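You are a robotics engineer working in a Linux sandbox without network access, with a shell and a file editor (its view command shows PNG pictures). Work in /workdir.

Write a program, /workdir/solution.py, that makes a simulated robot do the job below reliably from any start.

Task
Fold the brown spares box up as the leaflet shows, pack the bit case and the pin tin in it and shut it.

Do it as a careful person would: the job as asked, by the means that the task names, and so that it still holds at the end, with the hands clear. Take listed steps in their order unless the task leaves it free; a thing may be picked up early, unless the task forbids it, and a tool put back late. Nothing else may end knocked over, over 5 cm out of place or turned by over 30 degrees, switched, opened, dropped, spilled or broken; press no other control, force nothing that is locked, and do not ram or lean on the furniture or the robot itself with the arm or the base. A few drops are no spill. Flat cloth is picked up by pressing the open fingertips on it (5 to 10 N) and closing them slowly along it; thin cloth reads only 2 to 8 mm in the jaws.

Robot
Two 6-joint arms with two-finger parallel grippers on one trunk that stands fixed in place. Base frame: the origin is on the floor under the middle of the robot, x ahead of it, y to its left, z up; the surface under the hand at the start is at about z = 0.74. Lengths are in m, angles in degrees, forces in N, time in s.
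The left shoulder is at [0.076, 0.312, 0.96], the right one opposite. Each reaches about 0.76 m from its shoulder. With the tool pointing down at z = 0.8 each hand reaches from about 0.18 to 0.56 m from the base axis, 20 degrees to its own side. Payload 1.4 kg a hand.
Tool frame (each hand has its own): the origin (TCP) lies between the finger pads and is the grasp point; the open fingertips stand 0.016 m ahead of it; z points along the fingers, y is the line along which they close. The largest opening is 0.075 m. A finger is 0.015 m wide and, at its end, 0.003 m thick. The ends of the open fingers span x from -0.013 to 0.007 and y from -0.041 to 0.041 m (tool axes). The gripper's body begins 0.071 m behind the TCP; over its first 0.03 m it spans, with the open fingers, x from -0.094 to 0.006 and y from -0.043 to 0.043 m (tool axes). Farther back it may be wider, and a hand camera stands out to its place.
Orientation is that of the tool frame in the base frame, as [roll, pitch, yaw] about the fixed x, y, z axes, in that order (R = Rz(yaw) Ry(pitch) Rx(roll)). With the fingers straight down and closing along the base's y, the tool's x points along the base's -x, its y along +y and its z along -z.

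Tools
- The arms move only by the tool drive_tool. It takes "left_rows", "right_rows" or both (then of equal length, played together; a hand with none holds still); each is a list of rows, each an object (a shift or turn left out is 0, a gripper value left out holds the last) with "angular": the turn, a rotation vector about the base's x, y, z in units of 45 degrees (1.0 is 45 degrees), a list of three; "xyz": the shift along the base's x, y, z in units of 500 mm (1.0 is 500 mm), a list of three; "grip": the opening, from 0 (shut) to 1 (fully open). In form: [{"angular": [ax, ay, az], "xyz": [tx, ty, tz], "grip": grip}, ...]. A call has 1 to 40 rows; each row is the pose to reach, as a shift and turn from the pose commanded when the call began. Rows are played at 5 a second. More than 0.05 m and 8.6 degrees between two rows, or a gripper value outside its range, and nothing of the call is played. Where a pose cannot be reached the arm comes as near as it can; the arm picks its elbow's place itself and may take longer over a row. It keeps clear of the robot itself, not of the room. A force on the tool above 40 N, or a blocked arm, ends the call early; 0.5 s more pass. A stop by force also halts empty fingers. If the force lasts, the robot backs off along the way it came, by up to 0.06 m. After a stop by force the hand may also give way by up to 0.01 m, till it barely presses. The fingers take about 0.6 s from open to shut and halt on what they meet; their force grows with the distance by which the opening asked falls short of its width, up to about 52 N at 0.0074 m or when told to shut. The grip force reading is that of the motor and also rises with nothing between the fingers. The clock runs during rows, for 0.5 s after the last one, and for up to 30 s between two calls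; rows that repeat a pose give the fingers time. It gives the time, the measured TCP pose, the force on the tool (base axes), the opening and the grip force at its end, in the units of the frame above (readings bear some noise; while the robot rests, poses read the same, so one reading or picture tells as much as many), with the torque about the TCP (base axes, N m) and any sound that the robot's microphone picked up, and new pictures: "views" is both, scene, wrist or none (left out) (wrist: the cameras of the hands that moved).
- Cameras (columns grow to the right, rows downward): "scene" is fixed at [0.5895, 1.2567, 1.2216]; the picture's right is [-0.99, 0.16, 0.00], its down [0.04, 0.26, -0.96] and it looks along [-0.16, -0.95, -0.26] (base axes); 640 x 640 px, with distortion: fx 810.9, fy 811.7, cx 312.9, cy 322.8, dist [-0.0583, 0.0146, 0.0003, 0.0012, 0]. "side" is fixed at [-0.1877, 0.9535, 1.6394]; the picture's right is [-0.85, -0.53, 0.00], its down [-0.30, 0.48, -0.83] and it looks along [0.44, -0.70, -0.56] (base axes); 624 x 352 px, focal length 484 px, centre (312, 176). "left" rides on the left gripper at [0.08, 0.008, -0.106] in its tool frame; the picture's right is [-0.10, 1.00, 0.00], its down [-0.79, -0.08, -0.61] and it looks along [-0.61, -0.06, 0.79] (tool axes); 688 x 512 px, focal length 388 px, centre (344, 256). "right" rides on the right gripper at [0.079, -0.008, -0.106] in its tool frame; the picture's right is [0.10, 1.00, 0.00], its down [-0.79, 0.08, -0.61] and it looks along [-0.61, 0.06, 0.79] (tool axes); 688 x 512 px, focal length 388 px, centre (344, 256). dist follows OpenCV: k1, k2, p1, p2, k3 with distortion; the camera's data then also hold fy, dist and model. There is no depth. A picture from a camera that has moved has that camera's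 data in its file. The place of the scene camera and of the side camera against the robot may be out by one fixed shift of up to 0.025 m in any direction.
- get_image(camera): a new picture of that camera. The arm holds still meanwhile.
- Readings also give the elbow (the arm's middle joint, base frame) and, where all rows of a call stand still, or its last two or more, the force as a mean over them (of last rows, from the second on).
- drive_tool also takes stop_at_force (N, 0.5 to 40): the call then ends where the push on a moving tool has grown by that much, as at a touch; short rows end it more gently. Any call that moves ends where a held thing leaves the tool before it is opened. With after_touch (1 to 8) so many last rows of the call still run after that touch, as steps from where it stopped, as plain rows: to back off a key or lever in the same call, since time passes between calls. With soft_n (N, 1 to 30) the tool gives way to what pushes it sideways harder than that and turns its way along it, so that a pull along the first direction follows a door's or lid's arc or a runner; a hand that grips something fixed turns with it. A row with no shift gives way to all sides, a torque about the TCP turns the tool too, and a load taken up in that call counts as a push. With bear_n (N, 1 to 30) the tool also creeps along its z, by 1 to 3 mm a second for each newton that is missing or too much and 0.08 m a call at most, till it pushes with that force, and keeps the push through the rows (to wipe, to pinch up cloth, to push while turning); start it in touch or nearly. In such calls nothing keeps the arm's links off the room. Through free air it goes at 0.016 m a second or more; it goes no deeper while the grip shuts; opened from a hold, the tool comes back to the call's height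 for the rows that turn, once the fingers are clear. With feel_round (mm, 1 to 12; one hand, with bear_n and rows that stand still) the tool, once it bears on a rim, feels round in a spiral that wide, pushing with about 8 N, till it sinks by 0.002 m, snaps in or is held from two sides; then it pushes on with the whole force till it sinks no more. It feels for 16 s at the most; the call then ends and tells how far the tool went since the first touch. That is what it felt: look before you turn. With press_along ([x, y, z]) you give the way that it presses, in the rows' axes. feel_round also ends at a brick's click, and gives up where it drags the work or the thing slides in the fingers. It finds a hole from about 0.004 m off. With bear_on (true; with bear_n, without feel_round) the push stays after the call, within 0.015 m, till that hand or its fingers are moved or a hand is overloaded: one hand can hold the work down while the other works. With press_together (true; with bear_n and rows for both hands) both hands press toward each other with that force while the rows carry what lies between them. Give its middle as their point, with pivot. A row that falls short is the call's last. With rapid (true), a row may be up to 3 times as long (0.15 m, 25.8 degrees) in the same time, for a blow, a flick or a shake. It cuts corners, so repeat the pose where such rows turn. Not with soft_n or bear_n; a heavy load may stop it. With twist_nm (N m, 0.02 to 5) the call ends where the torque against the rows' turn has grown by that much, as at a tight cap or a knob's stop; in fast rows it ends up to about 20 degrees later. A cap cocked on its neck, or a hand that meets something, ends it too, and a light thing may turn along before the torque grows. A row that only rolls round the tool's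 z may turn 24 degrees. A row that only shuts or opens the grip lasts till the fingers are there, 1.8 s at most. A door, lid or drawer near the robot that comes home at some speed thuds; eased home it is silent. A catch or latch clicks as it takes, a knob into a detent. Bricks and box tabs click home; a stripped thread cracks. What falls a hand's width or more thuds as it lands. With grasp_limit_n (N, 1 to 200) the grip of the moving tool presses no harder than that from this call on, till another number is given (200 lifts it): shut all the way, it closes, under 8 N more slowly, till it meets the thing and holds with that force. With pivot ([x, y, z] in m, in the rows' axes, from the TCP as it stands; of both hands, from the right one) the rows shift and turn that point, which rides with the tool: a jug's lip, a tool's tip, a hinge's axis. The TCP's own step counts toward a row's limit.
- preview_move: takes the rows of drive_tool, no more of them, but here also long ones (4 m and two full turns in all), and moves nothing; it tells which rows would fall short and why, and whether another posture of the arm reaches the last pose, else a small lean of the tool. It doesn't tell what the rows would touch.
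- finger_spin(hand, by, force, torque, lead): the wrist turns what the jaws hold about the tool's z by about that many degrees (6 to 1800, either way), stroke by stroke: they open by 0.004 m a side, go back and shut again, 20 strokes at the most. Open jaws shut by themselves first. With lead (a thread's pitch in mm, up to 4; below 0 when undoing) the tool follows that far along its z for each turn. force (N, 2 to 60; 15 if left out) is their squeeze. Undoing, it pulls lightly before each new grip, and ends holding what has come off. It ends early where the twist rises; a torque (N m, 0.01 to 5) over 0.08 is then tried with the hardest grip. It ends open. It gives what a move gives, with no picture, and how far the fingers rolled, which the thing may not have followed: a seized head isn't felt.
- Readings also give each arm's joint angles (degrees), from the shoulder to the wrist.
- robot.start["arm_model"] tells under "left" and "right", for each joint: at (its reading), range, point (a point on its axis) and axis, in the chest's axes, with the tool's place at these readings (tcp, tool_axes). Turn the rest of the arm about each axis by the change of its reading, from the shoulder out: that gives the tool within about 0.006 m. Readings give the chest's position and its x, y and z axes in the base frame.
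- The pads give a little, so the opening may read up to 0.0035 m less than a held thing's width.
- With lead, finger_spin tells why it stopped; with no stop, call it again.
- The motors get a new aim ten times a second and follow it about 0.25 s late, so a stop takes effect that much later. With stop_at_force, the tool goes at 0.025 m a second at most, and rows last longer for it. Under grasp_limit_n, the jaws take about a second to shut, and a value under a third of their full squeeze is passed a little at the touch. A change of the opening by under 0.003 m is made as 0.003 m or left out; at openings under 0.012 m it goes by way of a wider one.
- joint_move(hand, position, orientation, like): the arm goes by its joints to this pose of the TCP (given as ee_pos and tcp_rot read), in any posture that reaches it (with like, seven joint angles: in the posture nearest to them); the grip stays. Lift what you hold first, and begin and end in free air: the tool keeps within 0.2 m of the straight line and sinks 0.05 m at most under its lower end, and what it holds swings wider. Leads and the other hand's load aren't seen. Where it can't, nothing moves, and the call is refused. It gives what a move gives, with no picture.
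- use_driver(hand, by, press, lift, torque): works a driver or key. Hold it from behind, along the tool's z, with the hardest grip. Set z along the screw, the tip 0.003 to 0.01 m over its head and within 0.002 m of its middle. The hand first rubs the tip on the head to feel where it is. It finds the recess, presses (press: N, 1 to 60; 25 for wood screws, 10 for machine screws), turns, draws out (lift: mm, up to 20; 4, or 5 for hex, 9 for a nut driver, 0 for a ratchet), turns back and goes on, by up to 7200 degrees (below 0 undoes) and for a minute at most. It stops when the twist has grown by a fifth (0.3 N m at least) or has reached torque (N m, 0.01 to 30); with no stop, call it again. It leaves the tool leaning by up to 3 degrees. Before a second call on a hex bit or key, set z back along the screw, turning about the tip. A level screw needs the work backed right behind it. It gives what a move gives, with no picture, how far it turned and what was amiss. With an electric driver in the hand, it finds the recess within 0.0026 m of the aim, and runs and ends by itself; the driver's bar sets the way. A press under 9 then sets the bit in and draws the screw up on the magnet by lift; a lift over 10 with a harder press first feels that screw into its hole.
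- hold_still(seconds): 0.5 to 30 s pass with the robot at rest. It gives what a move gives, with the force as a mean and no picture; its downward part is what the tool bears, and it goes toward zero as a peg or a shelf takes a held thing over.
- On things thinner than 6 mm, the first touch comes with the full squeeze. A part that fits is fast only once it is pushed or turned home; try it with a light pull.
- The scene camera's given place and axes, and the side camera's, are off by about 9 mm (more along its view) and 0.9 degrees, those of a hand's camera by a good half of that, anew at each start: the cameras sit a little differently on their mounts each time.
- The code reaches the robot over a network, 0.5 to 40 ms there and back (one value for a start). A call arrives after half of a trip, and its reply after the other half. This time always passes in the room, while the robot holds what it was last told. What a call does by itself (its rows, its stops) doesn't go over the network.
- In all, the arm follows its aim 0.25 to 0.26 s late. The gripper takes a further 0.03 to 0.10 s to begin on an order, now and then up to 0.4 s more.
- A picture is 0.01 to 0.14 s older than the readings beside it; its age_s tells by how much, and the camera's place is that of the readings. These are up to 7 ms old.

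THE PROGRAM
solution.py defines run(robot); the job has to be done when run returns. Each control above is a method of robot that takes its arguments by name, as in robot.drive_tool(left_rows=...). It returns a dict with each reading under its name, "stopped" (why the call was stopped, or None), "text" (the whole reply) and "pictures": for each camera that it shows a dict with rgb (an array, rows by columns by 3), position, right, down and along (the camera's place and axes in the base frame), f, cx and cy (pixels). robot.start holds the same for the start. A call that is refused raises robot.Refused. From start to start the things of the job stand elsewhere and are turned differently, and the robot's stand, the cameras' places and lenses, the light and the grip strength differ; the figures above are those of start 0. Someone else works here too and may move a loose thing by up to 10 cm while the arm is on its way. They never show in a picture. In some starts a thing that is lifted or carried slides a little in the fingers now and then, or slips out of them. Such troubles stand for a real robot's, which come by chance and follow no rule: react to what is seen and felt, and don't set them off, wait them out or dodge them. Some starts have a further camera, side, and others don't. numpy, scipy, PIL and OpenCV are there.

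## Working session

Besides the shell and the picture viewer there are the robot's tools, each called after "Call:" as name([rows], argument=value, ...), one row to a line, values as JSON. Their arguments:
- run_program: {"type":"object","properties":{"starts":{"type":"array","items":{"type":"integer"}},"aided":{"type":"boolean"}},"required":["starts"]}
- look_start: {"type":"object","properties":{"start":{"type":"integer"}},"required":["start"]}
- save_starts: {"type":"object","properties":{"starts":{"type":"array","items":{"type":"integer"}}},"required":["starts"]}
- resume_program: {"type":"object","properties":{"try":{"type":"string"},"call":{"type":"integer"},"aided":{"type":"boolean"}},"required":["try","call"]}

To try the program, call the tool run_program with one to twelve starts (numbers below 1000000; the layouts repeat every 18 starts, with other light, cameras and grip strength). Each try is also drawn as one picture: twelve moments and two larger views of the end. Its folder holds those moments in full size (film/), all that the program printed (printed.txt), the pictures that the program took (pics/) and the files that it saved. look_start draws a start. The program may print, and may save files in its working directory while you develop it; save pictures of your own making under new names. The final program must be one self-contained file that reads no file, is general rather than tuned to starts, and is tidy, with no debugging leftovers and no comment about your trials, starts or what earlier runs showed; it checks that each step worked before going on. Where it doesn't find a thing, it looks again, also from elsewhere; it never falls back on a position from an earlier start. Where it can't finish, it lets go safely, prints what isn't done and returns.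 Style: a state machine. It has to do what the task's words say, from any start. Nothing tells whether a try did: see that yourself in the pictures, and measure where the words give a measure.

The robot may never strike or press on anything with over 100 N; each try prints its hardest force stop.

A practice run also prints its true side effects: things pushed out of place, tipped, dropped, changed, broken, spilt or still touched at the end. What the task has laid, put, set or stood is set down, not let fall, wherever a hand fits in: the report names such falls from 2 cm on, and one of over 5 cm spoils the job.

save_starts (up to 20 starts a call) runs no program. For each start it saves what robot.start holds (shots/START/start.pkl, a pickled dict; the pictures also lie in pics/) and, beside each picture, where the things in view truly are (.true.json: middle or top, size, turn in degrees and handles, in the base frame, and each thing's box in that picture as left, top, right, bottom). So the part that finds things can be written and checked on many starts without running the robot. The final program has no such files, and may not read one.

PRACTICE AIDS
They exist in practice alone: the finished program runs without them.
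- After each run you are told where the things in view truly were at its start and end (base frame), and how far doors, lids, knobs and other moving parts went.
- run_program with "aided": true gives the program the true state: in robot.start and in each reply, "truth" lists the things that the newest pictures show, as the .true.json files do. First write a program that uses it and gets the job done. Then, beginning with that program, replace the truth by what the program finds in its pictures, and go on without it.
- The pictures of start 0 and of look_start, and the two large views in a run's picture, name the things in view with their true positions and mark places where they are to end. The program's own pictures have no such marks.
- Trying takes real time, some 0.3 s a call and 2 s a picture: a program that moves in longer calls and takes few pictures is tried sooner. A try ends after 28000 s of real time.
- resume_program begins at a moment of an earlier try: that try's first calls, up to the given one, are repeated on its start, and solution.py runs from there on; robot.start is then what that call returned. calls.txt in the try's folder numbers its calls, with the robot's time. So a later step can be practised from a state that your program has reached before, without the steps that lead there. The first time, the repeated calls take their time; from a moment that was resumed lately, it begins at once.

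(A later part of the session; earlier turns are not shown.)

```bash
cd /workdir; cat src/4_see.py src/5_base.py
```

```text
# ---------------------------------------------------------------- seeing

COARSE = 4                          # pixels to a cell of the coarse search
CELL = 0.004                        # the table map's cell (m), ...
MAP_FROM, MAP_SHAPE = np.array([0.05, -0.6]), (210, 300)   # ... its first cell and its size
ITEMS = {"bit case": (74.0, 46.0, 18.0), "pin tin": (62.0, 42.0, 18.0)}


class View:
    """A hand camera's picture, sorted by colour, with the joint readings it was taken at."""

    def __init__(self, picture, arm, q):
        self.arm, self.q, self.eye = arm, q, arm.eye(q)
        self.f, self.centre = picture["f"], np.array([picture["cx"], picture["cy"]])
        red, green, blue = cv2.split(cv2.GaussianBlur(picture["rgb"].astype(np.float32), (0, 0), 0.9) + 4)
        warm, cool, lit = np.log(red / green), np.log(blue / green), np.maximum(red, np.maximum(green, blue))
        self.warmth = red - green
        self.table = (warm < -0.04) & (cool > -0.55) & (cool < 0.08) & (lit > 35)
        self.card = (warm > 0.14) & (cool > -2.2 * warm) & (cool < -0.6 * warm) & (lit > 55)
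        self.colour = {"bit case": (cool > 0.16) & (warm < -0.08) & (lit > 40),
                       "pin tin": (cool < -0.95) & (cool < -3.2 * warm) & (warm > 0.03) & (lit > 60)}
        self.votes = cv2.resize(self.card.astype(np.float32) - self.table, None, fx=1 / COARSE, fy=1 / COARSE,
                                interpolation=cv2.INTER_AREA)

    def project(self, points):
        seen = apply(inv(self.eye), points)
        return seen[..., :2] / np.maximum(seen[..., 2:], 0.02) * self.f + self.centre

    def silhouette(self, solids, scale):
        mask = np.zeros([round(n * scale) for n in self.table.shape], np.uint8)
        pixels = np.round(((self.project(np.vstack(solids)) + 0.5) * scale - 0.5) * 16).astype(np.int32)
        for corners in np.split(pixels, np.cumsum([len(solid) for solid in solids])[:-1]):
            cv2.fillConvexPoly(mask, cv2.convexHull(corners), 1, shift=4)
        return mask

    def sample(self, image, pixels, scale=1):
        at = (pixels + 0.5) * scale - 0.5
        return map_coordinates(image.astype(np.float32), [at[..., 1], at[..., 0]], order=1)

    def mapped(self, mask, height=0.0):
        """A mask of the picture as a map of the level plane so high above the table."""
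        cells = MAP_FROM + np.moveaxis(np.indices(MAP_SHAPE), 0, -1) * CELL
        return self.sample(mask, self.project(np.dstack([cells, np.full(MAP_SHAPE, TABLE + height)]))) > 0.5

    def unproject(self, pixels, height):
        rays = np.c_[(pixels - self.centre) / self.f, np.ones(len(pixels))] @ self.eye[:3, :3].T
        return self.eye[:3, 3] + rays * (TABLE + height - self.eye[2, 3]) / np.minimum(rays[:, 2:], -0.05)


def match(box, views, creases=(), step=16.0):
    """Shift the box and bend the given creases until its silhouette covers the most card
    and the least table. Gives the box and its score."""
    expected = box

    def score(trial):
        solids = trial.solids()
        covered = sum(view.votes[view.silhouette(solids, 1 / COARSE) > 0].sum() for view in views)
        return covered - sum(min(abs(trial[name] - expected[name]), 30) for name in creases)

    best = score(box)
    while step > 1.5:
        middle = np.vstack(box.solids()).mean(0)
        trials = []
        for s in (step, -step):
            trials += [box.at(pose(p=axis * s * MM) @ box.pose) for axis in (X, Y)]
            trials += [box.at(about(middle, Z, s / 2) @ box.pose)]
            trials += [box.bent({name: np.clip(box[name] + k * s, 0, 105)}) for name in creases for k in (1, 4)]
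        scores = [score(trial) for trial in trials]
        if max(scores) > best:
            box, best = trials[np.argmax(scores)], max(scores)
        else:
            step /= 2
    return box, best


def outline_errors(view, box, reach):
    """Seek the border between card and table within `reach` pixels of the box's outline.
    Gives the edge points, their panels, their normals in the picture and the borders' distances."""
    points, directions, names = box.edges()
    pixels = view.project(points)
    along = view.project(points + directions * MM) - pixels
    normals = along[:, ::-1] * (1, -1) / (np.linalg.norm(along, axis=1, keepdims=True) + 1e-9)
    mask = view.silhouette(box.solids(), 2)
    outward = view.sample(mask, pixels - 1.2 * normals, 2) - view.sample(mask, pixels + 1.2 * normals, 2)
    keep = (np.abs(outward) > 0.7) & (pixels > 4).all(1) & (pixels < np.array(view.table.shape[::-1]) - 5).all(1)
    points, names, pixels, normals = points[keep], names[keep], pixels[keep], (normals * np.sign(outward)[:, None])[keep]

    steps = np.arange(-reach - 1.5, reach + 1.6, 0.5)
    profile = view.sample(view.warmth, pixels[:, None] + steps[:, None] * normals[:, None])
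    drop, steps = profile[:, :-4] - profile[:, 4:], steps[2:-2]
    i = np.clip((drop * np.exp(-0.5 * (steps / reach) ** 2)).argmax(1), 1, len(steps) - 2)
    before, peak, after = (drop[np.arange(len(i)), i + k] for k in (-1, 0, 1))
    errors = steps[i] + 0.25 * np.clip((before - after) / np.minimum(before - 2 * peak + after, -1e-6), -2, 2)
    found = pixels + errors[:, None] * normals
    good = ((peak > 9) & (view.sample(view.table, found + 3 * normals) > 0.5)
            & (view.sample(view.card, found - 3 * normals) + view.sample(view.card, found - 6 * normals) > 0.5))
    return points[good], names[good], normals[good], errors[good]


def refine(box, views, creases=(), free=(0, 1, 5), reaches=(10, 6, 4, 3)):
    """Fit the box's pose (the `free` ones of three shifts and three turns) and the given creases
    to the borders seen. Gives the box, the number of borders and the share of them that it meets."""
    expected, errors = box, np.zeros(0)
    stiffness = np.r_[np.array([1 / 0.02] * 3 + [1 / 0.1] * 3)[list(free)], [1 / 0.02] * len(creases)] ** 2
    for reach in reaches:
        frames, origin, rates, errors = box.frames(), box.pose[:3, 3], [], []
        for view in views:
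            points, names, normals, error = outline_errors(view, box, reach)
            seen = apply(inv(view.eye), points)
            slope = np.c_[normals, -(normals * seen[:, :2]).sum(1) / seen[:, 2]] * view.f / seen[:, 2:]
            slope = slope @ view.eye[:3, :3].T
            columns = [np.c_[slope, np.cross(points - origin, slope)][:, free]]
            for name in creases:
                _, point, axis, _ = PANELS[name]
                lever = points - apply(frames[name], np.r_[point, CARD / 2] * MM)
                moves = np.isin(names, [panel for panel in PANELS if name in lineage(panel)])
                columns.append((moves * (np.cross(lever, slope) @ frames[name][:3, :3] @ axis))[:, None])
            rates.append(np.hstack(columns))
            errors.append(error)
        rates, errors = np.vstack(rates), np.concatenate(errors)
        if len(errors) < 30:
            return box, len(errors), 0.0
        pull = np.r_[np.zeros(len(free)), [np.radians(expected[name] - box[name]) for name in creases]]
        change = np.zeros(len(pull))
        for _ in range(6):
            weights = 1 / (1 + ((errors - rates @ change) / (reach / 3)) ** 2)
            change = np.linalg.solve(rates.T * weights @ rates + np.diag(stiffness),
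                                     rates.T @ (weights * errors) + stiffness * pull)
        errors = errors - rates @ change
        motion = np.zeros(6)
        motion[list(free)] = change[:len(free)]
        box = box.at(pose(expm(motion[3:]) @ box.pose[:3, :3], origin + motion[:3]))
        box = box.bent({name: box[name] + np.degrees(d) for name, d in zip(creases, change[len(free):])})
    return box, len(errors), np.mean(np.abs(errors) < 2.5)


def search(box, views):
    """The box's pose with nothing known of where it stands, or None if there is no card in sight."""
    seen = [(view.mapped(view.card), view.mapped(view.table)) for view in views]
    cells = sum(card.astype(int) - table for card, table in seen) > 0
    cells[round((0.68 - MAP_FROM[0]) / CELL):] = False
    cells = cv2.morphologyEx(cells.astype(np.uint8), cv2.MORPH_OPEN, np.ones((9, 9), np.uint8))
    count, _, stats, middles = cv2.connectedComponentsWithStats(cells)
    if count < 2:
        return None
    middle = MAP_FROM + middles[1 + stats[1:, cv2.CC_STAT_AREA].argmax()][::-1] * CELL
    offset = pose(p=-np.vstack(box.at(np.eye(4)).solids()).mean(0) * (1, 1, 0))
    return max((match(box.at(on_table(*middle, yaw) @ offset), views, step=32) for yaw in range(0, 360, 45)),
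               key=lambda found: found[1])[0]


def find_item(name, view):
    """The pose of an item lying on the table (x along its length) and how far its
    outline is from the item's size (mm), or None."""
    length, width, height = ITEMS[name]
    mask = cv2.morphologyEx(view.colour[name].astype(np.uint8), cv2.MORPH_OPEN, np.ones((2, 2), np.uint8))
    count, labels = cv2.connectedComponents(cv2.dilate(mask, np.ones((9, 9), np.uint8)))
    found = []
    for label in range(1, count):
        pixels = np.argwhere((labels == label) & (mask > 0))[:, ::-1].astype(np.float32)
        if len(pixels) < 150:
            continue
        pixels = cv2.convexHull(pixels)[:, 0]
        top, waist = ((view.unproject(pixels, h * MM)[:, :2] / MM).astype(np.float32) for h in (height, height / 2))
        area, footprint = cv2.intersectConvexConvex(top, waist)
        if area > 0.3 * length * width:
            middle, size, yaw = cv2.minAreaRect(footprint)
            misfit = abs(max(size) - length) + abs(min(size) - width)
            found.append((on_table(*np.array(middle) * MM, yaw + 90 * (size[0] < size[1])), misfit))
    return min(found, key=lambda item: item[1], default=None)


def item_solid(name, where):
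    length, width, height = ITEMS[name]
    return apply(where, np.array(list(product((-length / 2, length / 2), (-width / 2, width / 2), (0, height)))) * MM)


def footprint(solids):
    """The table map's cells under the solids."""
    cells = np.zeros(MAP_SHAPE, np.uint8)
    for solid in solids:
        corners = np.round((solid[:, 1::-1] - MAP_FROM[::-1]) / CELL).astype(np.int32)
        cv2.fillConvexPoly(cells, cv2.convexHull(corners), 1)
    return cells > 0


def distance_to(cells):
    """Each cell's distance to the given ones (m); negative among them."""
    outside, inside = (cv2.distanceTransform(mask.astype(np.uint8), cv2.DIST_L2, 5) for mask in (~cells, cells))
    return np.clip(outside - inside, -1e3, 1e3) * CELL


def look_up(table_map, points):
    return map_coordinates(table_map, ((points[:, :2] - MAP_FROM) / CELL).T, order=1, mode="nearest")


# ---------------------------------------------------------------- keeping track

HEAD_ROOM = 1.01   # nothing on the table is higher than this


def parked(side):
    return Way(pose(hand(0, 15), (0.23, SIDES[side] * 0.33, 1.0)), WIDE)


def viewpoint(target, heading, out, height, roll=0.0):
    """The hand's waypoint for a picture of `target` from `out` short of it and `height` above it."""
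    rot = hand(heading, bearing((height, out)) - 26) @ turn(Z, roll)
    eye = np.r_[target[:2], TABLE + height] - turn(Z, heading) @ X * out
    return Way(pose(rot, eye - rot @ (0.08, 0, -0.106)), WIDE)


def between(ways, spacing=0.025):
    """The waypoints with others put in between them."""
    dense = ways[:1]
    for a, b in zip(ways, ways[1:]):
        distance, angle = gap(a.pose, b.pose)
        count = int(max(distance / spacing, angle / 15)) + 1
        dense += [a.toward(b, (i + 1) / count) for i in range(count)]
    return dense


class Bench:
    """The robot at its table: what it knows of the room, the box and the items, and how it finds out."""

    def __init__(self, robot):
        self.rig, self.box, self.items = Rig(robot), None, {}
        self.play = self.rig.play
        x, y = MAP_FROM[:, None, None] + np.indices(MAP_SHAPE) * CELL
        self.room = distance_to((x > 0.65) | (x > 0.29) & (y < -0.19))
        self.calibrated = self.latched = False

    def obstacles(self, but=None):
        """Points on the box and on the items, except the one named."""
        points = [self.box.edges()[0]] if self.box else [np.zeros((1, 3))]
        for name, where in self.items.items():
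            if name != but:
                grid = product(np.linspace(-0.5, 0.5, 8), np.linspace(-0.5, 0.5, 6), (0.5, 1))
                points.append(apply(where, np.array(list(grid)) * ITEMS[name] * MM))
        return cKDTree(np.vstack(points))

    def leeway(self, points):
        """How far the points keep from the deck and from the ground plan of what stands in the room (m)."""
        x, _, z = points.T
        return min(np.maximum(x - PLATFORM[0], z - PLATFORM[1]).min() + 0.008, z.min() - TABLE + 0.01,
                   np.maximum(look_up(self.room, points), z - HEAD_ROOM).min())

    def fits(self, side, ways, avoid=None, leeway=0.008):
        """Whether the hand can follow these waypoints clear of the room and of the points to avoid."""
        q = None
        for way in between(ways):
            points = way.hull()
            if self.leeway(points) < leeway or avoid is not None and avoid.query(points)[0].min() < 0.007:
                return False
            q, margin = self.rig[side].ik(way.pose, q)
            if margin < 3:
                return False
        return True

    def risen(self, side, mm=0):
        """The hand's waypoint, free of any push, so much higher."""
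        return self.rig[side].way.pressing(0).up(mm)

    def lift(self, *sides, by=70):
        self.play({side: [self.risen(side), self.risen(side, 10), self.risen(side, by)] for side in sides}, 0.12)

    def route(self, side, goal):
        """Waypoints to the goal through free air: straight if that is clear, else over the top."""
        def overhead(way):
            foot, facing = self.rig[side].points[0, :2], self.rig[side].facing(way.pose[:3, 3])
            spot = foot + unit(way.pose[:2, 3] - foot) * min(np.linalg.norm(way.pose[:2, 3] - foot), 0.44)
            return Way(pose(hand(facing, 15), (*spot, 1.04)), way.opening)

        now, avoid = self.risen(side), self.obstacles()
        start = now.up(max(0, min(TABLE + 0.15, goal.pose[2, 3]) - now.pose[2, 3]) / MM)
        leeway = min(0.012, self.leeway(start.hull()), self.leeway(goal.hull())) - 0.004
        for via in ([], [overhead(goal)], [overhead(start)]):
            if self.fits(side, between([start, *via, goal])[1:-1], avoid, leeway):
                return [start, *via, goal]
        return [start, overhead(start), overhead(goal), goal]

    def travel(self, ways):
        self.play({side: self.route(side, way) for side, way in ways.items()}, 0.2, hold=0.4)

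    def approach(self, ways):
        """Travel to waypoints over the box, and see that it has not been moved meanwhile."""
        self.travel(ways)
        view = self.rig.view(next(iter(ways)))
        inside = cv2.erode(view.silhouette(self.box.solids(), 1 / COARSE), np.ones((9, 9), np.uint8)) > 0
        if (view.votes[inside] < -0.5).sum() > 30 + 0.02 * inside.sum():
            raise Trouble("the box is not where it was")

    def haul(self, ends, newtons):
        """Press fingertips on a thing and take it along, each from its first waypoint to its second.
        The fingers creep ahead of the thing a little, and the soft arms trail."""
        paths = {}
        for side, (a, b) in ends.items():
            push = newtons * (0.55 * unit(b.pose[:3, 3] - a.pose[:3, 3]) - Z)
            paths[side] = [a, a.pressing(newtons)] + [replace(a.toward(b, s), push=push) for s in (0.1, 1.04)]
        self.play({side: [a.up(12)] for side, (a, b) in ends.items()}, 0.15)
        self.play(paths, 0.06)
        for _ in range(3):
            lags = {side: (path[-1].pose - self.rig[side].tool)[:3, 3] * (1, 1, 0) for side, path in paths.items()}
            if max(map(np.linalg.norm, lags.values())) < 0.003:
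                break
            self.play({side: [replace(self.rig[side].way, push=self.rig[side].way.push + np.clip(250 * lag, -2, 2))]
                       for side, lag in lags.items()})
        self.play({side: [path[-1].pressing(newtons), path[-1].pressing(0), path[-1].pressing(0).up(15)]
                   for side, path in paths.items()}, 0.06)

    def park(self, *sides):
        self.travel({side: parked(side) for side in sides})

    def survey(self):
        """Pictures of the whole table."""
        views = []
        for x, y in ((0.27, 0.30), (0.30, 0.13)):
            self.travel({side: Way(pose(hand(0, 8), (x, e * y, 1.04)), WIDE) for side, e in SIDES.items()})
            views += [self.rig.view(side) for side in SIDES]
        return views

    def blank_views(self, side, box):
        """Pictures of the flat blank from postures that between them move every joint,
        each with the blank's pose as it sees it."""
        arm, rng, sights = self.rig[side], np.random.default_rng(0), []
        for roll in (0, -40, -75, -100, -20, 35, 70, 100, 30):
            for _ in range(120):
                target = apply(box.pose, (rng.uniform(-0.02, 0.08), 0, 0))
                rot = (turn(Z, arm.facing(target)) @ turn(Y, -rng.uniform(0, 32)) @ turn(X, rng.uniform(-25, 25))
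                       @ turn(Z, arm.sign * roll * rng.uniform(0.8, 1)) @ DOWN)
                eye = target - rot @ (-0.38, 0, 0.92) * rng.uniform(0.21, 0.31)
                way = Way(pose(rot, eye - rot @ (0.08, 0, -0.106)), WIDE)
                x, y, z = way.pose[:3, 3]
                if z > TABLE + 0.07 and arm.sign * y > -0.12 and x > 0.22 and self.fits(side, [arm.way, way][::-1]):
                    self.play({side: [way]}, 0.2, hold=0.4)
                    view = self.rig.view(side)
                    found, borders, share = refine(match(box, [view])[0], [view], free=range(6),
                                                   reaches=(24, 14, 8, 5, 3, 3))
                    if borders > 100 and share > 0.85:
                        sights.append((view, inv(view.eye) @ found.pose))
                    break
        return sights

    def calibrate(self):
        """Find the blank, and the joint offsets and camera mounts that make all pictures of it agree."""
        box = search(Box(np.eye(4)), self.survey())
        if box is None:
            raise Trouble("no blank in sight")
        sights = []
        for side in ("right", "left"):
            self.park(OTHER[side])
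            sights += self.blank_views(side, box)
        if min(sum(view.arm is self.rig[side] for view, _ in sights) for side in SIDES) < 5:
            raise Trouble("too few good pictures of the blank")

        def adopt(x):
            for arm, errors in zip(self.rig.arms.values(), x[3:].reshape(2, 12)):
                arm.mount_error, arm.offsets = errors[:6], errors[6:]
            return box.pose @ twist((x[0], x[1], 0, 0, 0, x[2]))

        def residuals(x):
            blank_pose, misses = adopt(x), []
            for view, seen in sights:
                miss = seen @ inv(blank_pose) @ view.arm.eye(view.q)
                turned = logm(miss[:3, :3])
                misses += [(miss[:3, 3] + np.cross(turned, (0, 0, 0.15))) / 0.0005, turned / np.radians(0.15)]
            spread = np.r_[0.05, 0.05, 0.1, np.tile([0.004] * 3 + [0.007] * 3 + [0.01] * 3 + [0.035] * 3, 2)]
            return np.r_[np.concatenate(misses), x / spread]

        fit = least_squares(residuals, np.zeros(27), x_scale=0.01, loss="soft_l1", f_scale=2, max_nfev=12)
        agreed = fit.fun[:6 * len(sights)].std() < 2.2
        self.box = box.at(adopt(fit.x * agreed))
        for arm in self.rig.arms.values():
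            arm.way = replace(arm.way, pose=arm.fk(arm.read_joints(arm.command) + arm.offsets))
        if not agreed:
            raise Trouble("the pictures of the blank disagree")
        for view, _ in sights:
            view.eye = view.arm.eye(view.q)
        self.map_room([view for view, _ in sights] + self.survey())
        self.calibrated = True

    def map_room(self, views):
        """Note the items, and take as free only what shows bare table, the blank or an item."""
        for name in ITEMS:
            self.note_item(name, views)
        loose = self.box.solids() + [item_solid(name, where) for name, where in self.items.items()]
        free = np.any([view.mapped(view.table) for view in views], 0) | (distance_to(footprint(loose)) < 0.012)
        free[:round((0.28 - MAP_FROM[0]) / CELL)] = True
        self.room = distance_to(cv2.morphologyEx((~free).astype(np.uint8), cv2.MORPH_OPEN, np.ones((9, 9))) > 0)

    def note_item(self, name, views):
        """Note the item's pose from the picture that shows it best. Gives the misfit there (mm)."""
        found = [item for item in (find_item(name, view) for view in views) if item]
        where, misfit = min(found, key=lambda item: item[1], default=(None, np.inf))
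        if misfit < 30:
            self.items[name] = where
        return misfit

    def lookouts(self, side):
        """The waypoints from which this hand can look at the box, the best first."""
        e, target = SIDES[side], apply(self.box.pose, (0.015, 0, 0))
        ways = (viewpoint(target + Y * e * aside, -e * heading, out, height) for heading, out, height, aside in
                ((78, 0.215, 0.27, 0), (55, 0.2, 0.3, 0.04), (95, 0.2, 0.31, 0.03), (30, 0.15, 0.31, 0.07)))
        return (way for way in ways if self.fits(side, [way]))

    def look(self, expected=None, sides=SIDES):
        """Find the box again, and how far the creases are bent that were to come to the expected angles."""
        expected, views = expected or {}, []
        lookouts = {side: self.lookouts(side) for side in sides}
        for attempt in range(3):
            ways = {side: way for side in sides if (way := next(lookouts[side], None))}
            if ways:
                self.travel(ways)
                views += [self.rig.view(side) for side in ways]
            if attempt == 2 and len(sides) == 2:
                views += self.survey()
            guesses = [self.box.bent(expected), self.box] if expected else [self.box]
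            if attempt:
                guesses += [found for guess in guesses if (found := search(guess, views))]
            box = max((match(guess, views, expected) for guess in guesses), key=lambda found: found[1])[0]
            box, borders, share = refine(box, views, expected)
            if borders > 60 * len(sides) and share > 0.7:
                self.box = box
                for name in ITEMS:
                    self.glimpse(name, views)
                return views
        raise Trouble("the box is not to be seen")

    def glimpse(self, name, views):
        """Note the item's pose if one of the pictures shows all of it."""
        known = dict(self.items)
        if self.note_item(name, views) > 8:
            self.items = known
```

```bash
cd /workdir; cat src/6_fold.py
```

```text
# ---------------------------------------------------------------- folding

def swing(angle):
    """The back's and the lid's angles when the lid has been pushed this far round in all."""
    back = np.interp(angle, (75, 132, 145, 155, 165, 180), (44, 76, 82.5, 86, 88, 89))
    return {"back": back, "lid": angle - back}


class Folder(Bench):
    """The moves that fold the box. Creases spring back, so each is bent too far and held there."""

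    def at(self, spot, rot, opening=0.0, push=(0, 0, 0), at=(0, 0, 0)):
        return touch(self.box.pose, spot, rot, opening, push, at)

    def tipping(self, point, axis, degrees):
        """The motion that turns the box about a line of its own frame."""
        return self.box.pose @ about(np.array(point) * MM, axis, degrees) @ inv(self.box.pose)

    def on_base(self, side, v):
        e = SIDES[side]
        return self.at((0, v, CARD), hand(-e * 25, 22, -e * 65))

    def beside(self, side, v, z, lean=35, push=(0, 0, 0)):
        e = SIDES[side]
        return self.at((0, e * v, z), hand(0, lean, -e * 80), push=push)

    def hold_down(self, side, way, newtons):
        self.travel({side: way.up(77)})
        self.play({side: [way.up(12)]}, 0.2)
        self.play({side: [way, way.pressing(newtons)]}, 0.06)

    def let_go(self, side, opening=35):
        way = self.risen(side)
        self.play({side: [way, way.opened(opening)]}, grasp_limit_n=FULL_GRIP)
        self.lift(side)

    def grip(self, side, thickness, newtons=FULL_GRIP):
        """Shut the jaws on card."""
        self.play({side: [self.rig[side].way.opened(0)]}, hold=0.6, grasp_limit_n=newtons)
        if not thickness - 2.6 < self.rig[side].opening < thickness + 5:
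            raise Trouble(f"the {side} hand has missed the card")

    def drag(self, goal):
        """Slide the box to the goal under two fingers that stand on its base."""
        start, avoid = self.box.pose, self.obstacles()
        midway = turn(Z, -yaw_of(blend(start, goal, 0.5)))

        def finger(side, ahead, spread):
            spots = [apply(where, midway @ (ahead, SIDES[side] * spread, CARD) * MM) for where in (start, goal)]
            for lean in (15, 5, 25, 35, 45):
                rot = turn(X, -SIDES[side] * 5) @ hand(0, lean, self.rig[side].facing(np.mean(spots, 0)) / 2)
                a, b = (touch(pose(p=spot), (0, 0, 0), rot) for spot in spots)
                if self.fits(side, [a.up(60), a, b, b.up(60)]) and self.fits(side, [a.up(60), a.up(14)], avoid):
                    return a, b

        for spread, ahead in product((70, 55), (0, 35, -35)):
            ends = {side: finger(side, ahead, spread) for side in SIDES}
            if all(ends.values()):
                break
        else:
            raise Trouble("the box is out of reach")
        self.approach({side: a.up(60) for side, (a, b) in ends.items()})
        self.haul(ends, 11)
        self.lift(*SIDES, by=45)
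        self.box = self.box.at(goal)

    def lift_side(self, side):
        """Pinch a flat side's edge against a finger that stands on the base, and tip it up."""
        e, width = SIDES[side], 135 - SIDE_FOLD

        def pinch(tilt, span, opening, v=66):
            rot = turn(X, e * tilt) @ hand(0, 0.6 * max(0, tilt - 10) - 1)
            return self.at((0, e * v, CARD), rot, opening, (0, 0, -22), (3, -e * span / 2, 0))

        first = pinch(-4, WIDE, WIDE, 64)
        self.approach({side: first.pressing(0).up(67), OTHER[side]: self.beside(OTHER[side], 170, 130, 15)})
        self.play({side: [first.pressing(0).up(12)]}, 0.15)
        self.play({side: [first.pressing(0).up(1), first]}, 0.05)
        self.play({side: [pinch(tilt, 68, 50) for tilt in (-4, -4, *np.arange(-4, -0.9, 0.5))]}, 0.05, hold=0,
                  grasp_limit_n=15)
        inside, path = self.rig[side].opening - width, []
        for angle in range(4, 60, 4):
            edge = inside + width * cos(angle), width * sin(angle) - CARD / 2
            if bearing(edge) < 24:
                tilt = bearing(edge)
                path.append(pinch(tilt, np.hypot(*edge), 50))
        self.play({side: path}, 0.08, 25, 0.6)
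        wide = pinch(tilt, WIDE, WIDE)
        self.play({side: [wide, wide.pressing(0), wide.pressing(0).up(7), pinch(0, WIDE, WIDE).pressing(0).up(57)]},
                  grasp_limit_n=FULL_GRIP)

    def fold_side(self, side):
        e, other = SIDES[side], OTHER[side]

        def arc(angle, newtons=0.0, radius=30.0):
            c, s = cos(angle), sin(angle)
            return self.beside(side, SIDE_FOLD + radius * c + 3 * s, CARD / 2 + radius * s - 3 * c,
                               push=(0, -e * newtons * s, newtons * c))

        hold = self.on_base(other, e * 5)
        self.approach({side: self.beside(side, 130, 70, 15), other: hold.up(77)})
        self.play({side: [self.beside(side, 152, 25)], other: [hold.up(17)]}, 0.2)
        self.play({side: [self.beside(side, 145, 12), self.beside(side, 138, 2.5)],
                   other: [hold, hold.pressing(18)]}, 0.06)
        self.play({side: [self.beside(side, 131, 3), arc(12, 1, 38)]
                   + [arc(a, min(5, a / 8), max(30, 40 - a / 5)) for a in (*range(20, 136, 8), 138)]}, 0.05, hold=4)
        self.play({side: [arc(a) for a in range(135, 55, -15)] + [self.beside(side, 120, 60)]})
        self.lift(side, other)

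    def fold_ears(self, side, ends):
        """Push the side's ears at these ends in, and the side upright again."""
        e, other = SIDES[side], OTHER[side]

        def ear(end, angle, newtons=0.0):
            name, k = f"{side} {end} ear", 1 if end == "back" else -1
            spot, normal = self.box.on(name, (k * (EAR_FOLD + 36), e * 108, -7), {name: angle})
            s = np.clip(angle / 135, 0, 1)
            rot = (hand(e * 45, 12, -e * 45) if end == "back"
                   else hand(-e * (110 + 15 * s), 30 - 18 * s, -e * (105 - 60 * s)))
            return self.at(spot, rot, push=normal * newtons)

        hold = self.on_base(other, -e * 50)
        self.approach({side: self.beside(side, 150, 110, 15), other: hold.up(77)})
        self.hold_down(other, hold, 18)
        for end in ends:
            first = -25 if end == "back" else -35
            via = [] if end == "back" else [self.at((-60, e * 150, 110), hand(-e * 70, 20, -e * 90))]
            self.play({side: via + [ear(end, first).up(60), ear(end, first)]}, 0.15)
            self.play({side: [ear(end, a, 3 * (a > 0)) for a in (*range(first, 136, 12), 138)]}, 0.07, hold=3)
            self.play({side: [ear(end, a) for a in range(135, 44, -15)] + [ear(end, 45).up(60)]}, 0.12)
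            self.box = self.box.bent({side + " side": 67})
        outside = [self.beside(side, 130, 80, 25), self.beside(side, 125, 30, 25)]
        self.play({side: outside + [self.beside(side, 92, 30, 25, (0, -2 * e, 0))]}, 0.12, hold=1.6)
        self.play({side: outside[::-1]}, 0.12)
        self.lift(other)

    def on_side(self, side, u, angle, lean):
        """The open jaws astride a standing side."""
        e = SIDES[side]
        spot, _ = self.box.on(side + " side", (u, e * 107, CARD / 2), {side + " side": angle})
        return self.at(spot, turn(X, -e * (90 - angle)) @ hand(0, lean), 30)

    def scoop(self, spot, angle, lean, push):
        """The left hand's lower finger under the left edge of a panel that has swung so far up
        (> 0: toward the robot), at this spot of the box frame."""
        rot = turn(Y, -angle / 3.5)
        tip = spot + rot @ (10 * sin(0.7 * angle), 0, -8)
        return self.at(np.maximum(tip, (-np.inf, -np.inf, 5.5)), rot @ turn(X, -60) @ hand(0, lean), WIDE, push,
                       (0, WIDE / 2, 0))

    def raise_front(self):
        """Tilt the box by its right side, slip a finger under the front and swing that up."""
        def arc(angle, share=1.0, v=76):
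            radius = 54 + 0.2 * max(0, angle - 30)
            force = share * spring(angle) / (radius * MM)
            return self.scoop((-FOLD - radius * cos(angle), v, CARD / 2 + radius * sin(angle)), -angle, -14,
                              (force * sin(angle), -share * angle / 30, force * cos(angle)))

        wall, outside = self.on_side("right", 0, self.box["right side"], 5), arc(0, 0, 114)
        self.approach({"right": wall.up(60), "left": outside.up(70)})
        self.play({"right": [wall], "left": [outside.up(10)]}, 0.15)
        self.grip("right", CARD)
        wall, pivot = wall.opened(0), self.box.on("right side", (0, -107, CARD / 2))[0]
        tilt = self.tipping((253, 0, 0), Y, 5) @ self.tipping(pivot, X, 18)
        self.play({"right": [wall.moved(tilt)], "left": [outside]}, 0.05, 15)
        self.play({"left": [arc(0, 0)]}, 0.06)
        self.play({"right": [wall.up(5)]}, 0.04, 15)
        self.let_go("right", 30)
        self.hold_down("right", self.at((-15, -12, CARD), hand(60, 25, 80)), 24)
        self.play({"left": [arc(a) for a in (*range(15, 61, 9), 65, 71, 77, 83, 90)]}, 0.06, hold=4)
        self.play({"left": [arc(a, 0) for a in range(81, 53, -9)] + [arc(54, 0, 140), self.beside("left", 170, 110)]})
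        self.lift("right")

    def roll_front(self):
        """Push the front upright, roll it over the ears, squeeze it flat and let its tabs into their slots."""
        def jaws(spot, lean, opening, finger, push):
            return self.at(spot, turn(Y, -lean) @ hand(-90, 22), opening, push, (3, finger * opening / 2, 0))

        def curl(front, roll, lean, push, opening=0.0, away=0.0):
            spot, _ = self.box.on("inner", (INNER_FOLD - 24, 36, -away - 3 * cos(roll)),
                                  {"front": front, "top": roll / 2, "inner": roll / 2})
            return jaws(spot, lean, opening, 1, push)

        def squeeze(z, opening, lean, push):
            return jaws((-64, 36, z), lean, opening, -1, push)

        wall = self.on_side("right", 15, self.box["right side"], 3)
        self.approach({"right": wall.up(70)})
        self.play({"right": [wall]}, 0.15)
        self.grip("right", CARD)
        upright = self.on_side("right", 15, 88, 3)
        self.play({"right": [way.opened(0).pressing(12) for way in (wall, upright)]}, 0.05, 20)
        self.look({"right side": 88, "front": self.box["front"]}, ["left"])

        front = self.box["front"]
        first = curl(front - 4, 0, 19, (0, 0, 0), away=12)
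        self.travel({"left": first.moved(pose(p=(-0.01, 0, 0.06)))})
        self.play({"left": [first]}, 0.12)
        self.play({"left": [curl(front + s * (88 - front), 0, 24, (2.4 * s, 0, 0)) for s in np.linspace(0, 1, 6)]
                   + [curl(88, a, 24, (2.8, 0, -a / 14), min(50, 2 * a)) for a in range(10, 51, 10)]
                   + [curl(88, a, 22, (3, 0, -a / 12), 50) for a in range(60, 91, 10)]}, 0.06)
        self.play({"left": [squeeze(28, 40, 15, (2, 0, -8)), squeeze(24, 36, 8, (1, 0, -6)),
                            squeeze(20, 33, 3, (0, 0, -4))]}, 0.04)
        self.play({"left": [squeeze(17, 26, 0, (0, 0, -3)), squeeze(15, 22, 0, (0, 0, -2)),
                            squeeze(13, 10, 0, (0, 0, -2)).opened(0)]}, 0.01, hold=1)
        self.let_go("right", 30)
        top = self.at((-52, -52, 47), hand(15, 30, 85))
        self.play({"right": [top.up(43), top.up(8)]})
        self.play({"right": [top.up(1), top.pressing(18)]}, 0.05)
        for opening in (8, 3, 8, 3, 7):
            if "click" in self.play({"left": [self.rig["left"].way.opened(opening).pressing(8)]}, hold=1.2):
                self.latched = True
                break
        way = self.risen("left")
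        self.play({"left": [way, way.opened(30)]})
        self.lift(*SIDES, by=60)

    def grab_front(self, side="right", lean=35):
        """Take the box by its double front wall. Gives the hand's waypoint."""
        e = SIDES[side]
        way = self.at((-58.3, e * 50, 24), hand(-e * 90, lean), 35)
        self.approach({side: way.up(60)})
        self.play({side: [way]}, 0.12)
        self.grip(side, 3 * CARD, 22)
        return way.opened(0)

    def slide(self, goal):
        """Slide the box to the goal by its front wall."""
        side = "right" if self.box.pose[1, 3] < 0.16 else "left"
        way = self.grab_front(side).pressing(1)
        self.play({side: [way, way.moved(goal @ inv(self.box.pose))]}, 0.06, 15, 0.4)
        self.box = self.box.at(goal)
        self.let_go(side)

    def raise_back(self):
        """Tilt the box by its front, slip a finger under the lid and swing lid and back up."""
        def arc(angle, share=1.0, v=108):
            lid = min(angle / 4, 15) + max(0, angle - 105)
            force = share * (spring(angle - lid) / 0.105 if angle <= 105 else spring(lid) / 0.062)
            spot, _ = self.box.on("lid", (FOLD + 105, v, CARD / 2), {"back": angle - lid, "lid": lid})
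            return self.scoop(spot, angle, 10, (-force * sin(angle), -share * angle / 60, force * cos(angle)))

        front, outside = self.grab_front(), arc(0, 0, 143)
        self.travel({"left": outside.up(70)})
        self.play({"left": [outside.up(10)], "right": [front.moved(self.tipping((-63, 0, 0), Y, -9))]}, 0.15, 30)
        self.play({"left": [outside.up(5), arc(0, 0).up(5)]}, 0.06)
        self.play({"left": [arc(15)], "right": [front.pressing(12)]}, 0.04, 15)
        self.play({"left": [arc(a) for a in (*range(20, 61, 10), *range(70, 116, 9))]}, 0.08, hold=3)
        self.play({"left": [arc(a, 0) for a in range(105, 55, -10)] + [arc(55, 0, 160), self.beside("left", 180, 140)]})
        self.let_go("right")

    def astride(self, side, panel, spot, slant, angles, push=(0, 0, 0)):
        """The shut jaws on both faces of a panel, come from its far edge at a slant from the hand's side."""
        e, motion = SIDES[side], self.box.local(panel, angles)
        rot = motion[:3, :3] @ turn(Z, e * slant) @ ((0, 0, -1), (e, 0, 0), (0, -e, 0))
        return self.at(apply(motion, np.array(spot) * (1, e, 1) * MM) / MM, rot, 0, push)

    def on_wing(self, side, angles=None, push=(0, 0, 0)):
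        return self.astride(side, side + " wing", (LID_FOLD + 70, WING_FOLD + 20, CARD / 2), 38, angles, push)

    def outside(self, side, way, mm):
        return way.moved(pose(p=self.box.pose[:3, 1] * SIDES[side] * mm * MM))

    def crease_lid(self):
        """Tilt the box until the left wing is in reach, and bend the lid against the back by it."""
        back, lid = self.box["back"], self.box["lid"]

        def bent(angle, share=1.0):
            force = share * spring(angle, 2 * WING_FOLD) / (WALL * MM)
            return self.on_wing("left", {"lid": angle}, (force * sin(back), 0, -force * cos(back)))

        front, tilt = self.grab_front(), self.tipping((-63, 0, 0), Y, -25)
        self.play({"right": [front.moved(tilt).pressing(3)]}, 0.15)
        rot = self.on_wing("left", {"lid": lid + 8}).pose[:3, :3]
        wing = Way(tilt @ pose(rot, self.on_wing("left").pose[:3, 3]), 50)
        self.travel({"left": self.outside("left", wing, 40)})
        self.play({"left": [wing]}, 0.08)
        self.grip("left", CARD)
        self.play({"left": [bent(30)], "right": [replace(front, push=self.box.pose[:3, :3] @ (-2, 0, -12))]}, 0.08, 25)
        self.play({"left": [bent(45), bent(64)]}, 0.08, 25, 3)
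        self.play({"left": [bent(52, 0.6), bent(40, 0.2), bent(32, 0)]}, 0.08, 25)
        way = self.risen("left").opened(30)
        self.play({"left": [way, way.back(50)]})
        self.let_go("right")

    def fold_wings(self):
        """Take both wings, tilt the box by them into reach, and twist each in while the other steadies the lid."""
        def wing(side, angle):
            return self.on_wing(side, {side + " wing": angle}).moved(tilt)

        tilt = self.tipping((-63, 0, 0), Y, min(0, self.box["back"] + self.box["lid"] - 92))
        self.approach({side: self.outside(side, self.on_wing(side).opened(50), 28) for side in SIDES})
        self.play({side: [self.on_wing(side).opened(50)] for side in SIDES}, 0.08)
        for side in SIDES:
            self.grip(side, CARD)
        self.play({side: [self.on_wing(side).moved(tilt)] for side in SIDES}, 0.06)
        for side, rest in (("left", 62), ("right", 84)):
            self.play({side: [wing(side, a) for a in np.linspace(self.box[side + " wing"], 138, 13)]}, hold=4)
            self.play({side: [wing(side, a) for a in np.linspace(138, rest, 6)]})
        self.play({side: [wing(side, 84), wing(side, 84).moved(inv(tilt))] for side in SIDES}, 0.06)
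        for side in ("right", "left"):
            way = self.risen(side).opened(25)
            self.play({side: [way, way.back(60)]})
        self.lift(*SIDES, by=30)

    def fold_flap(self):
        """Twist the flap in, giving with the lid so that the hand stays in reach."""
        back, lid = self.box["back"], self.box["lid"]

        def flap(angle):
            give = np.clip(143 - back - lid - 0.8 * angle, 51 - back - lid, 0) / 2
            return self.astride("left", "flap", (FLAP_FOLD + 14, 40, CARD / 2), 28,
                                {"back": back + give, "lid": lid + give, "flap": angle})

        self.play({"right": [self.grab_front(lean=45).pressing(10)]})
        first = flap(self.box["flap"]).opened(50)
        self.travel({"left": self.outside("left", first, 65)})
        self.play({"left": [first]}, 0.08)
        self.grip("left", CARD)
        self.play({"left": [flap(a) for a in np.linspace(self.box["flap"], 112, 13)]}, hold=4)
        last = flap(62).opened(30)
        self.play({"left": [flap(a) for a in np.linspace(112, 62, 6)] + [last, last.back(50)]})
        self.lift("left", by=50)
        self.let_go("right")

    def fork(self, side, angle, out, share=1.0, away=0.0):
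        """One finger behind the lid, which has swung so far, and the other `out` mm outside its wing."""
        e = SIDES[side]
        depth = np.interp(angle, (75, 118), (-2, 16))
        drop = min(33, (depth + np.interp(angle, (118, 130), (0, 2))) / -cos(max(angle, 91))) if angle > 118 else 33
        spot, normal = self.box.on("lid", (LID_FOLD + 66, e * (WING_FOLD + out), depth - away), swing(angle))
        push = share * (normal * 0.012 * max(0, angle - 75) - Y * e * 2 * np.clip(1 - out / 3, 0, 1))
        opening = np.hypot(30, drop)
        return self.at(spot, turn(X, -e * bearing((30, drop))) @ hand(0, 5), opening, push,
                       (np.interp(angle, (75, 125), (6, 3)), e * opening / 2, 0))

    def on_lid(self, side, angle, newtons):
        """The inner finger on the lid's outside."""
        e = SIDES[side]
        spot, normal = self.box.on("lid", (LID_FOLD + 75, e * 56, 0), swing(angle))
        return self.at(spot, turn(X, -e * 30) @ hand(0, 5), 60, normal * newtons, (6, -e * 30, 0))

    def ridge(self, angle, flap, share=0.0, away=0.0, wide=None, newtons=0.0):
        """The right hand's jaws across the ridge between lid and flap, bending the flap that far in;
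        or, with `wide` (opening, lean), only the finger on the lid."""
        angles = {**swing(angle), "flap": flap}
        lid, lid_normal = self.box.on("lid", (FLAP_FOLD - 22, -5, -away - (0 if wide else 3)), angles)
        tip, flap_normal = self.box.on("flap", (FLAP_FOLD + 21, -5, -away), angles)
        lever = (tip - self.box.on("lid", (LID_FOLD, 0, 0), angles)[0]) * MM
        fu, fz = share * np.linalg.solve([flap_normal[::2], (-lever[2], lever[0])],
                                         (0.195 * max(0, flap - 60), spring(angles["lid"], 2 * WING_FOLD)))
        opening, lean = wide or (np.linalg.norm(lid - tip), bearing((lid - tip)[::2]))
        return self.at(lid, turn(Y, -lean) @ hand(90, 30), opening, (fu, 0, fz) + newtons * lid_normal,
                       (3, -opening / 2, 0))

    def backstop(self, away=0.0, newtons=0.0):
        return self.at((68 + away, -5, 33), hand(-75, 32, -125), push=(-newtons, 0, 0))

    def shut(self):
        """Swing the lid down with its wings squeezed in, bend the flap in behind the front and press it home."""
        rest = self.box["back"] + self.box["lid"]
        first = {side: self.fork(side, rest, 12, 0, 15) for side in SIDES}
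        self.approach({side: self.outside(side, way, 25) for side, way in first.items()})
        self.play({side: [way] for side, way in first.items()}, 0.15)
        angles = [a for a in (80, 90, 100, 110, 118, 124, 130, 136, 144, 152) if a > rest]
        self.play({side: [self.fork(side, a, np.interp(a, (100, 120), (11, 0))) for a in angles] for side in SIDES},
                  0.05, hold=0.4)

        self.play({side: [self.on_lid(side, 151, 0.7)] for side in SIDES}, 0.04)
        self.play({"left": [self.on_lid("left", 151, 1.5)], "right": [self.on_lid("right", 149, 0).up(40)]}, 0.08)
        self.look(swing(151), ["right"])
        above = self.ridge(149, 62, away=12)
        self.play({"right": [above.up(10), above]}, 0.12)
        self.play({"right": [self.ridge(149, 62)]}, 0.04)
        self.play({"left": [self.on_lid("left", 149, 0).up(30), self.backstop(12).up(60), self.backstop(12)]}, 0.12)
        self.play({"left": [self.backstop()]}, 0.04)

        tuck = ([self.ridge(149, flap, 0.45) for flap in (70, 80, 88, 95, 100, 104)]
                + [self.ridge(angle, 104, 0.45) for angle in (152, 157, 160, 163, 165, 167)])
        self.play({"right": tuck, "left": [self.backstop(0, max(0, way.push @ self.box.pose[:3, 0] - 1))
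                                           for way in tuck]}, 0.03, 15)
        home = [self.ridge(167, 104, wide=wide, newtons=2) for wide in ((42, 18), (55, 5))]
        home += [self.ridge(angle, 90, wide=(55, 5), newtons=n) for angle, n in ((174, 3), (179, 3), (179, 4.5))]
        self.play({"right": home, "left": [self.backstop(0, 1)]}, 0.03, 15, 2)
        self.play({"left": [self.backstop(8)]})
        self.lift(*SIDES)
```

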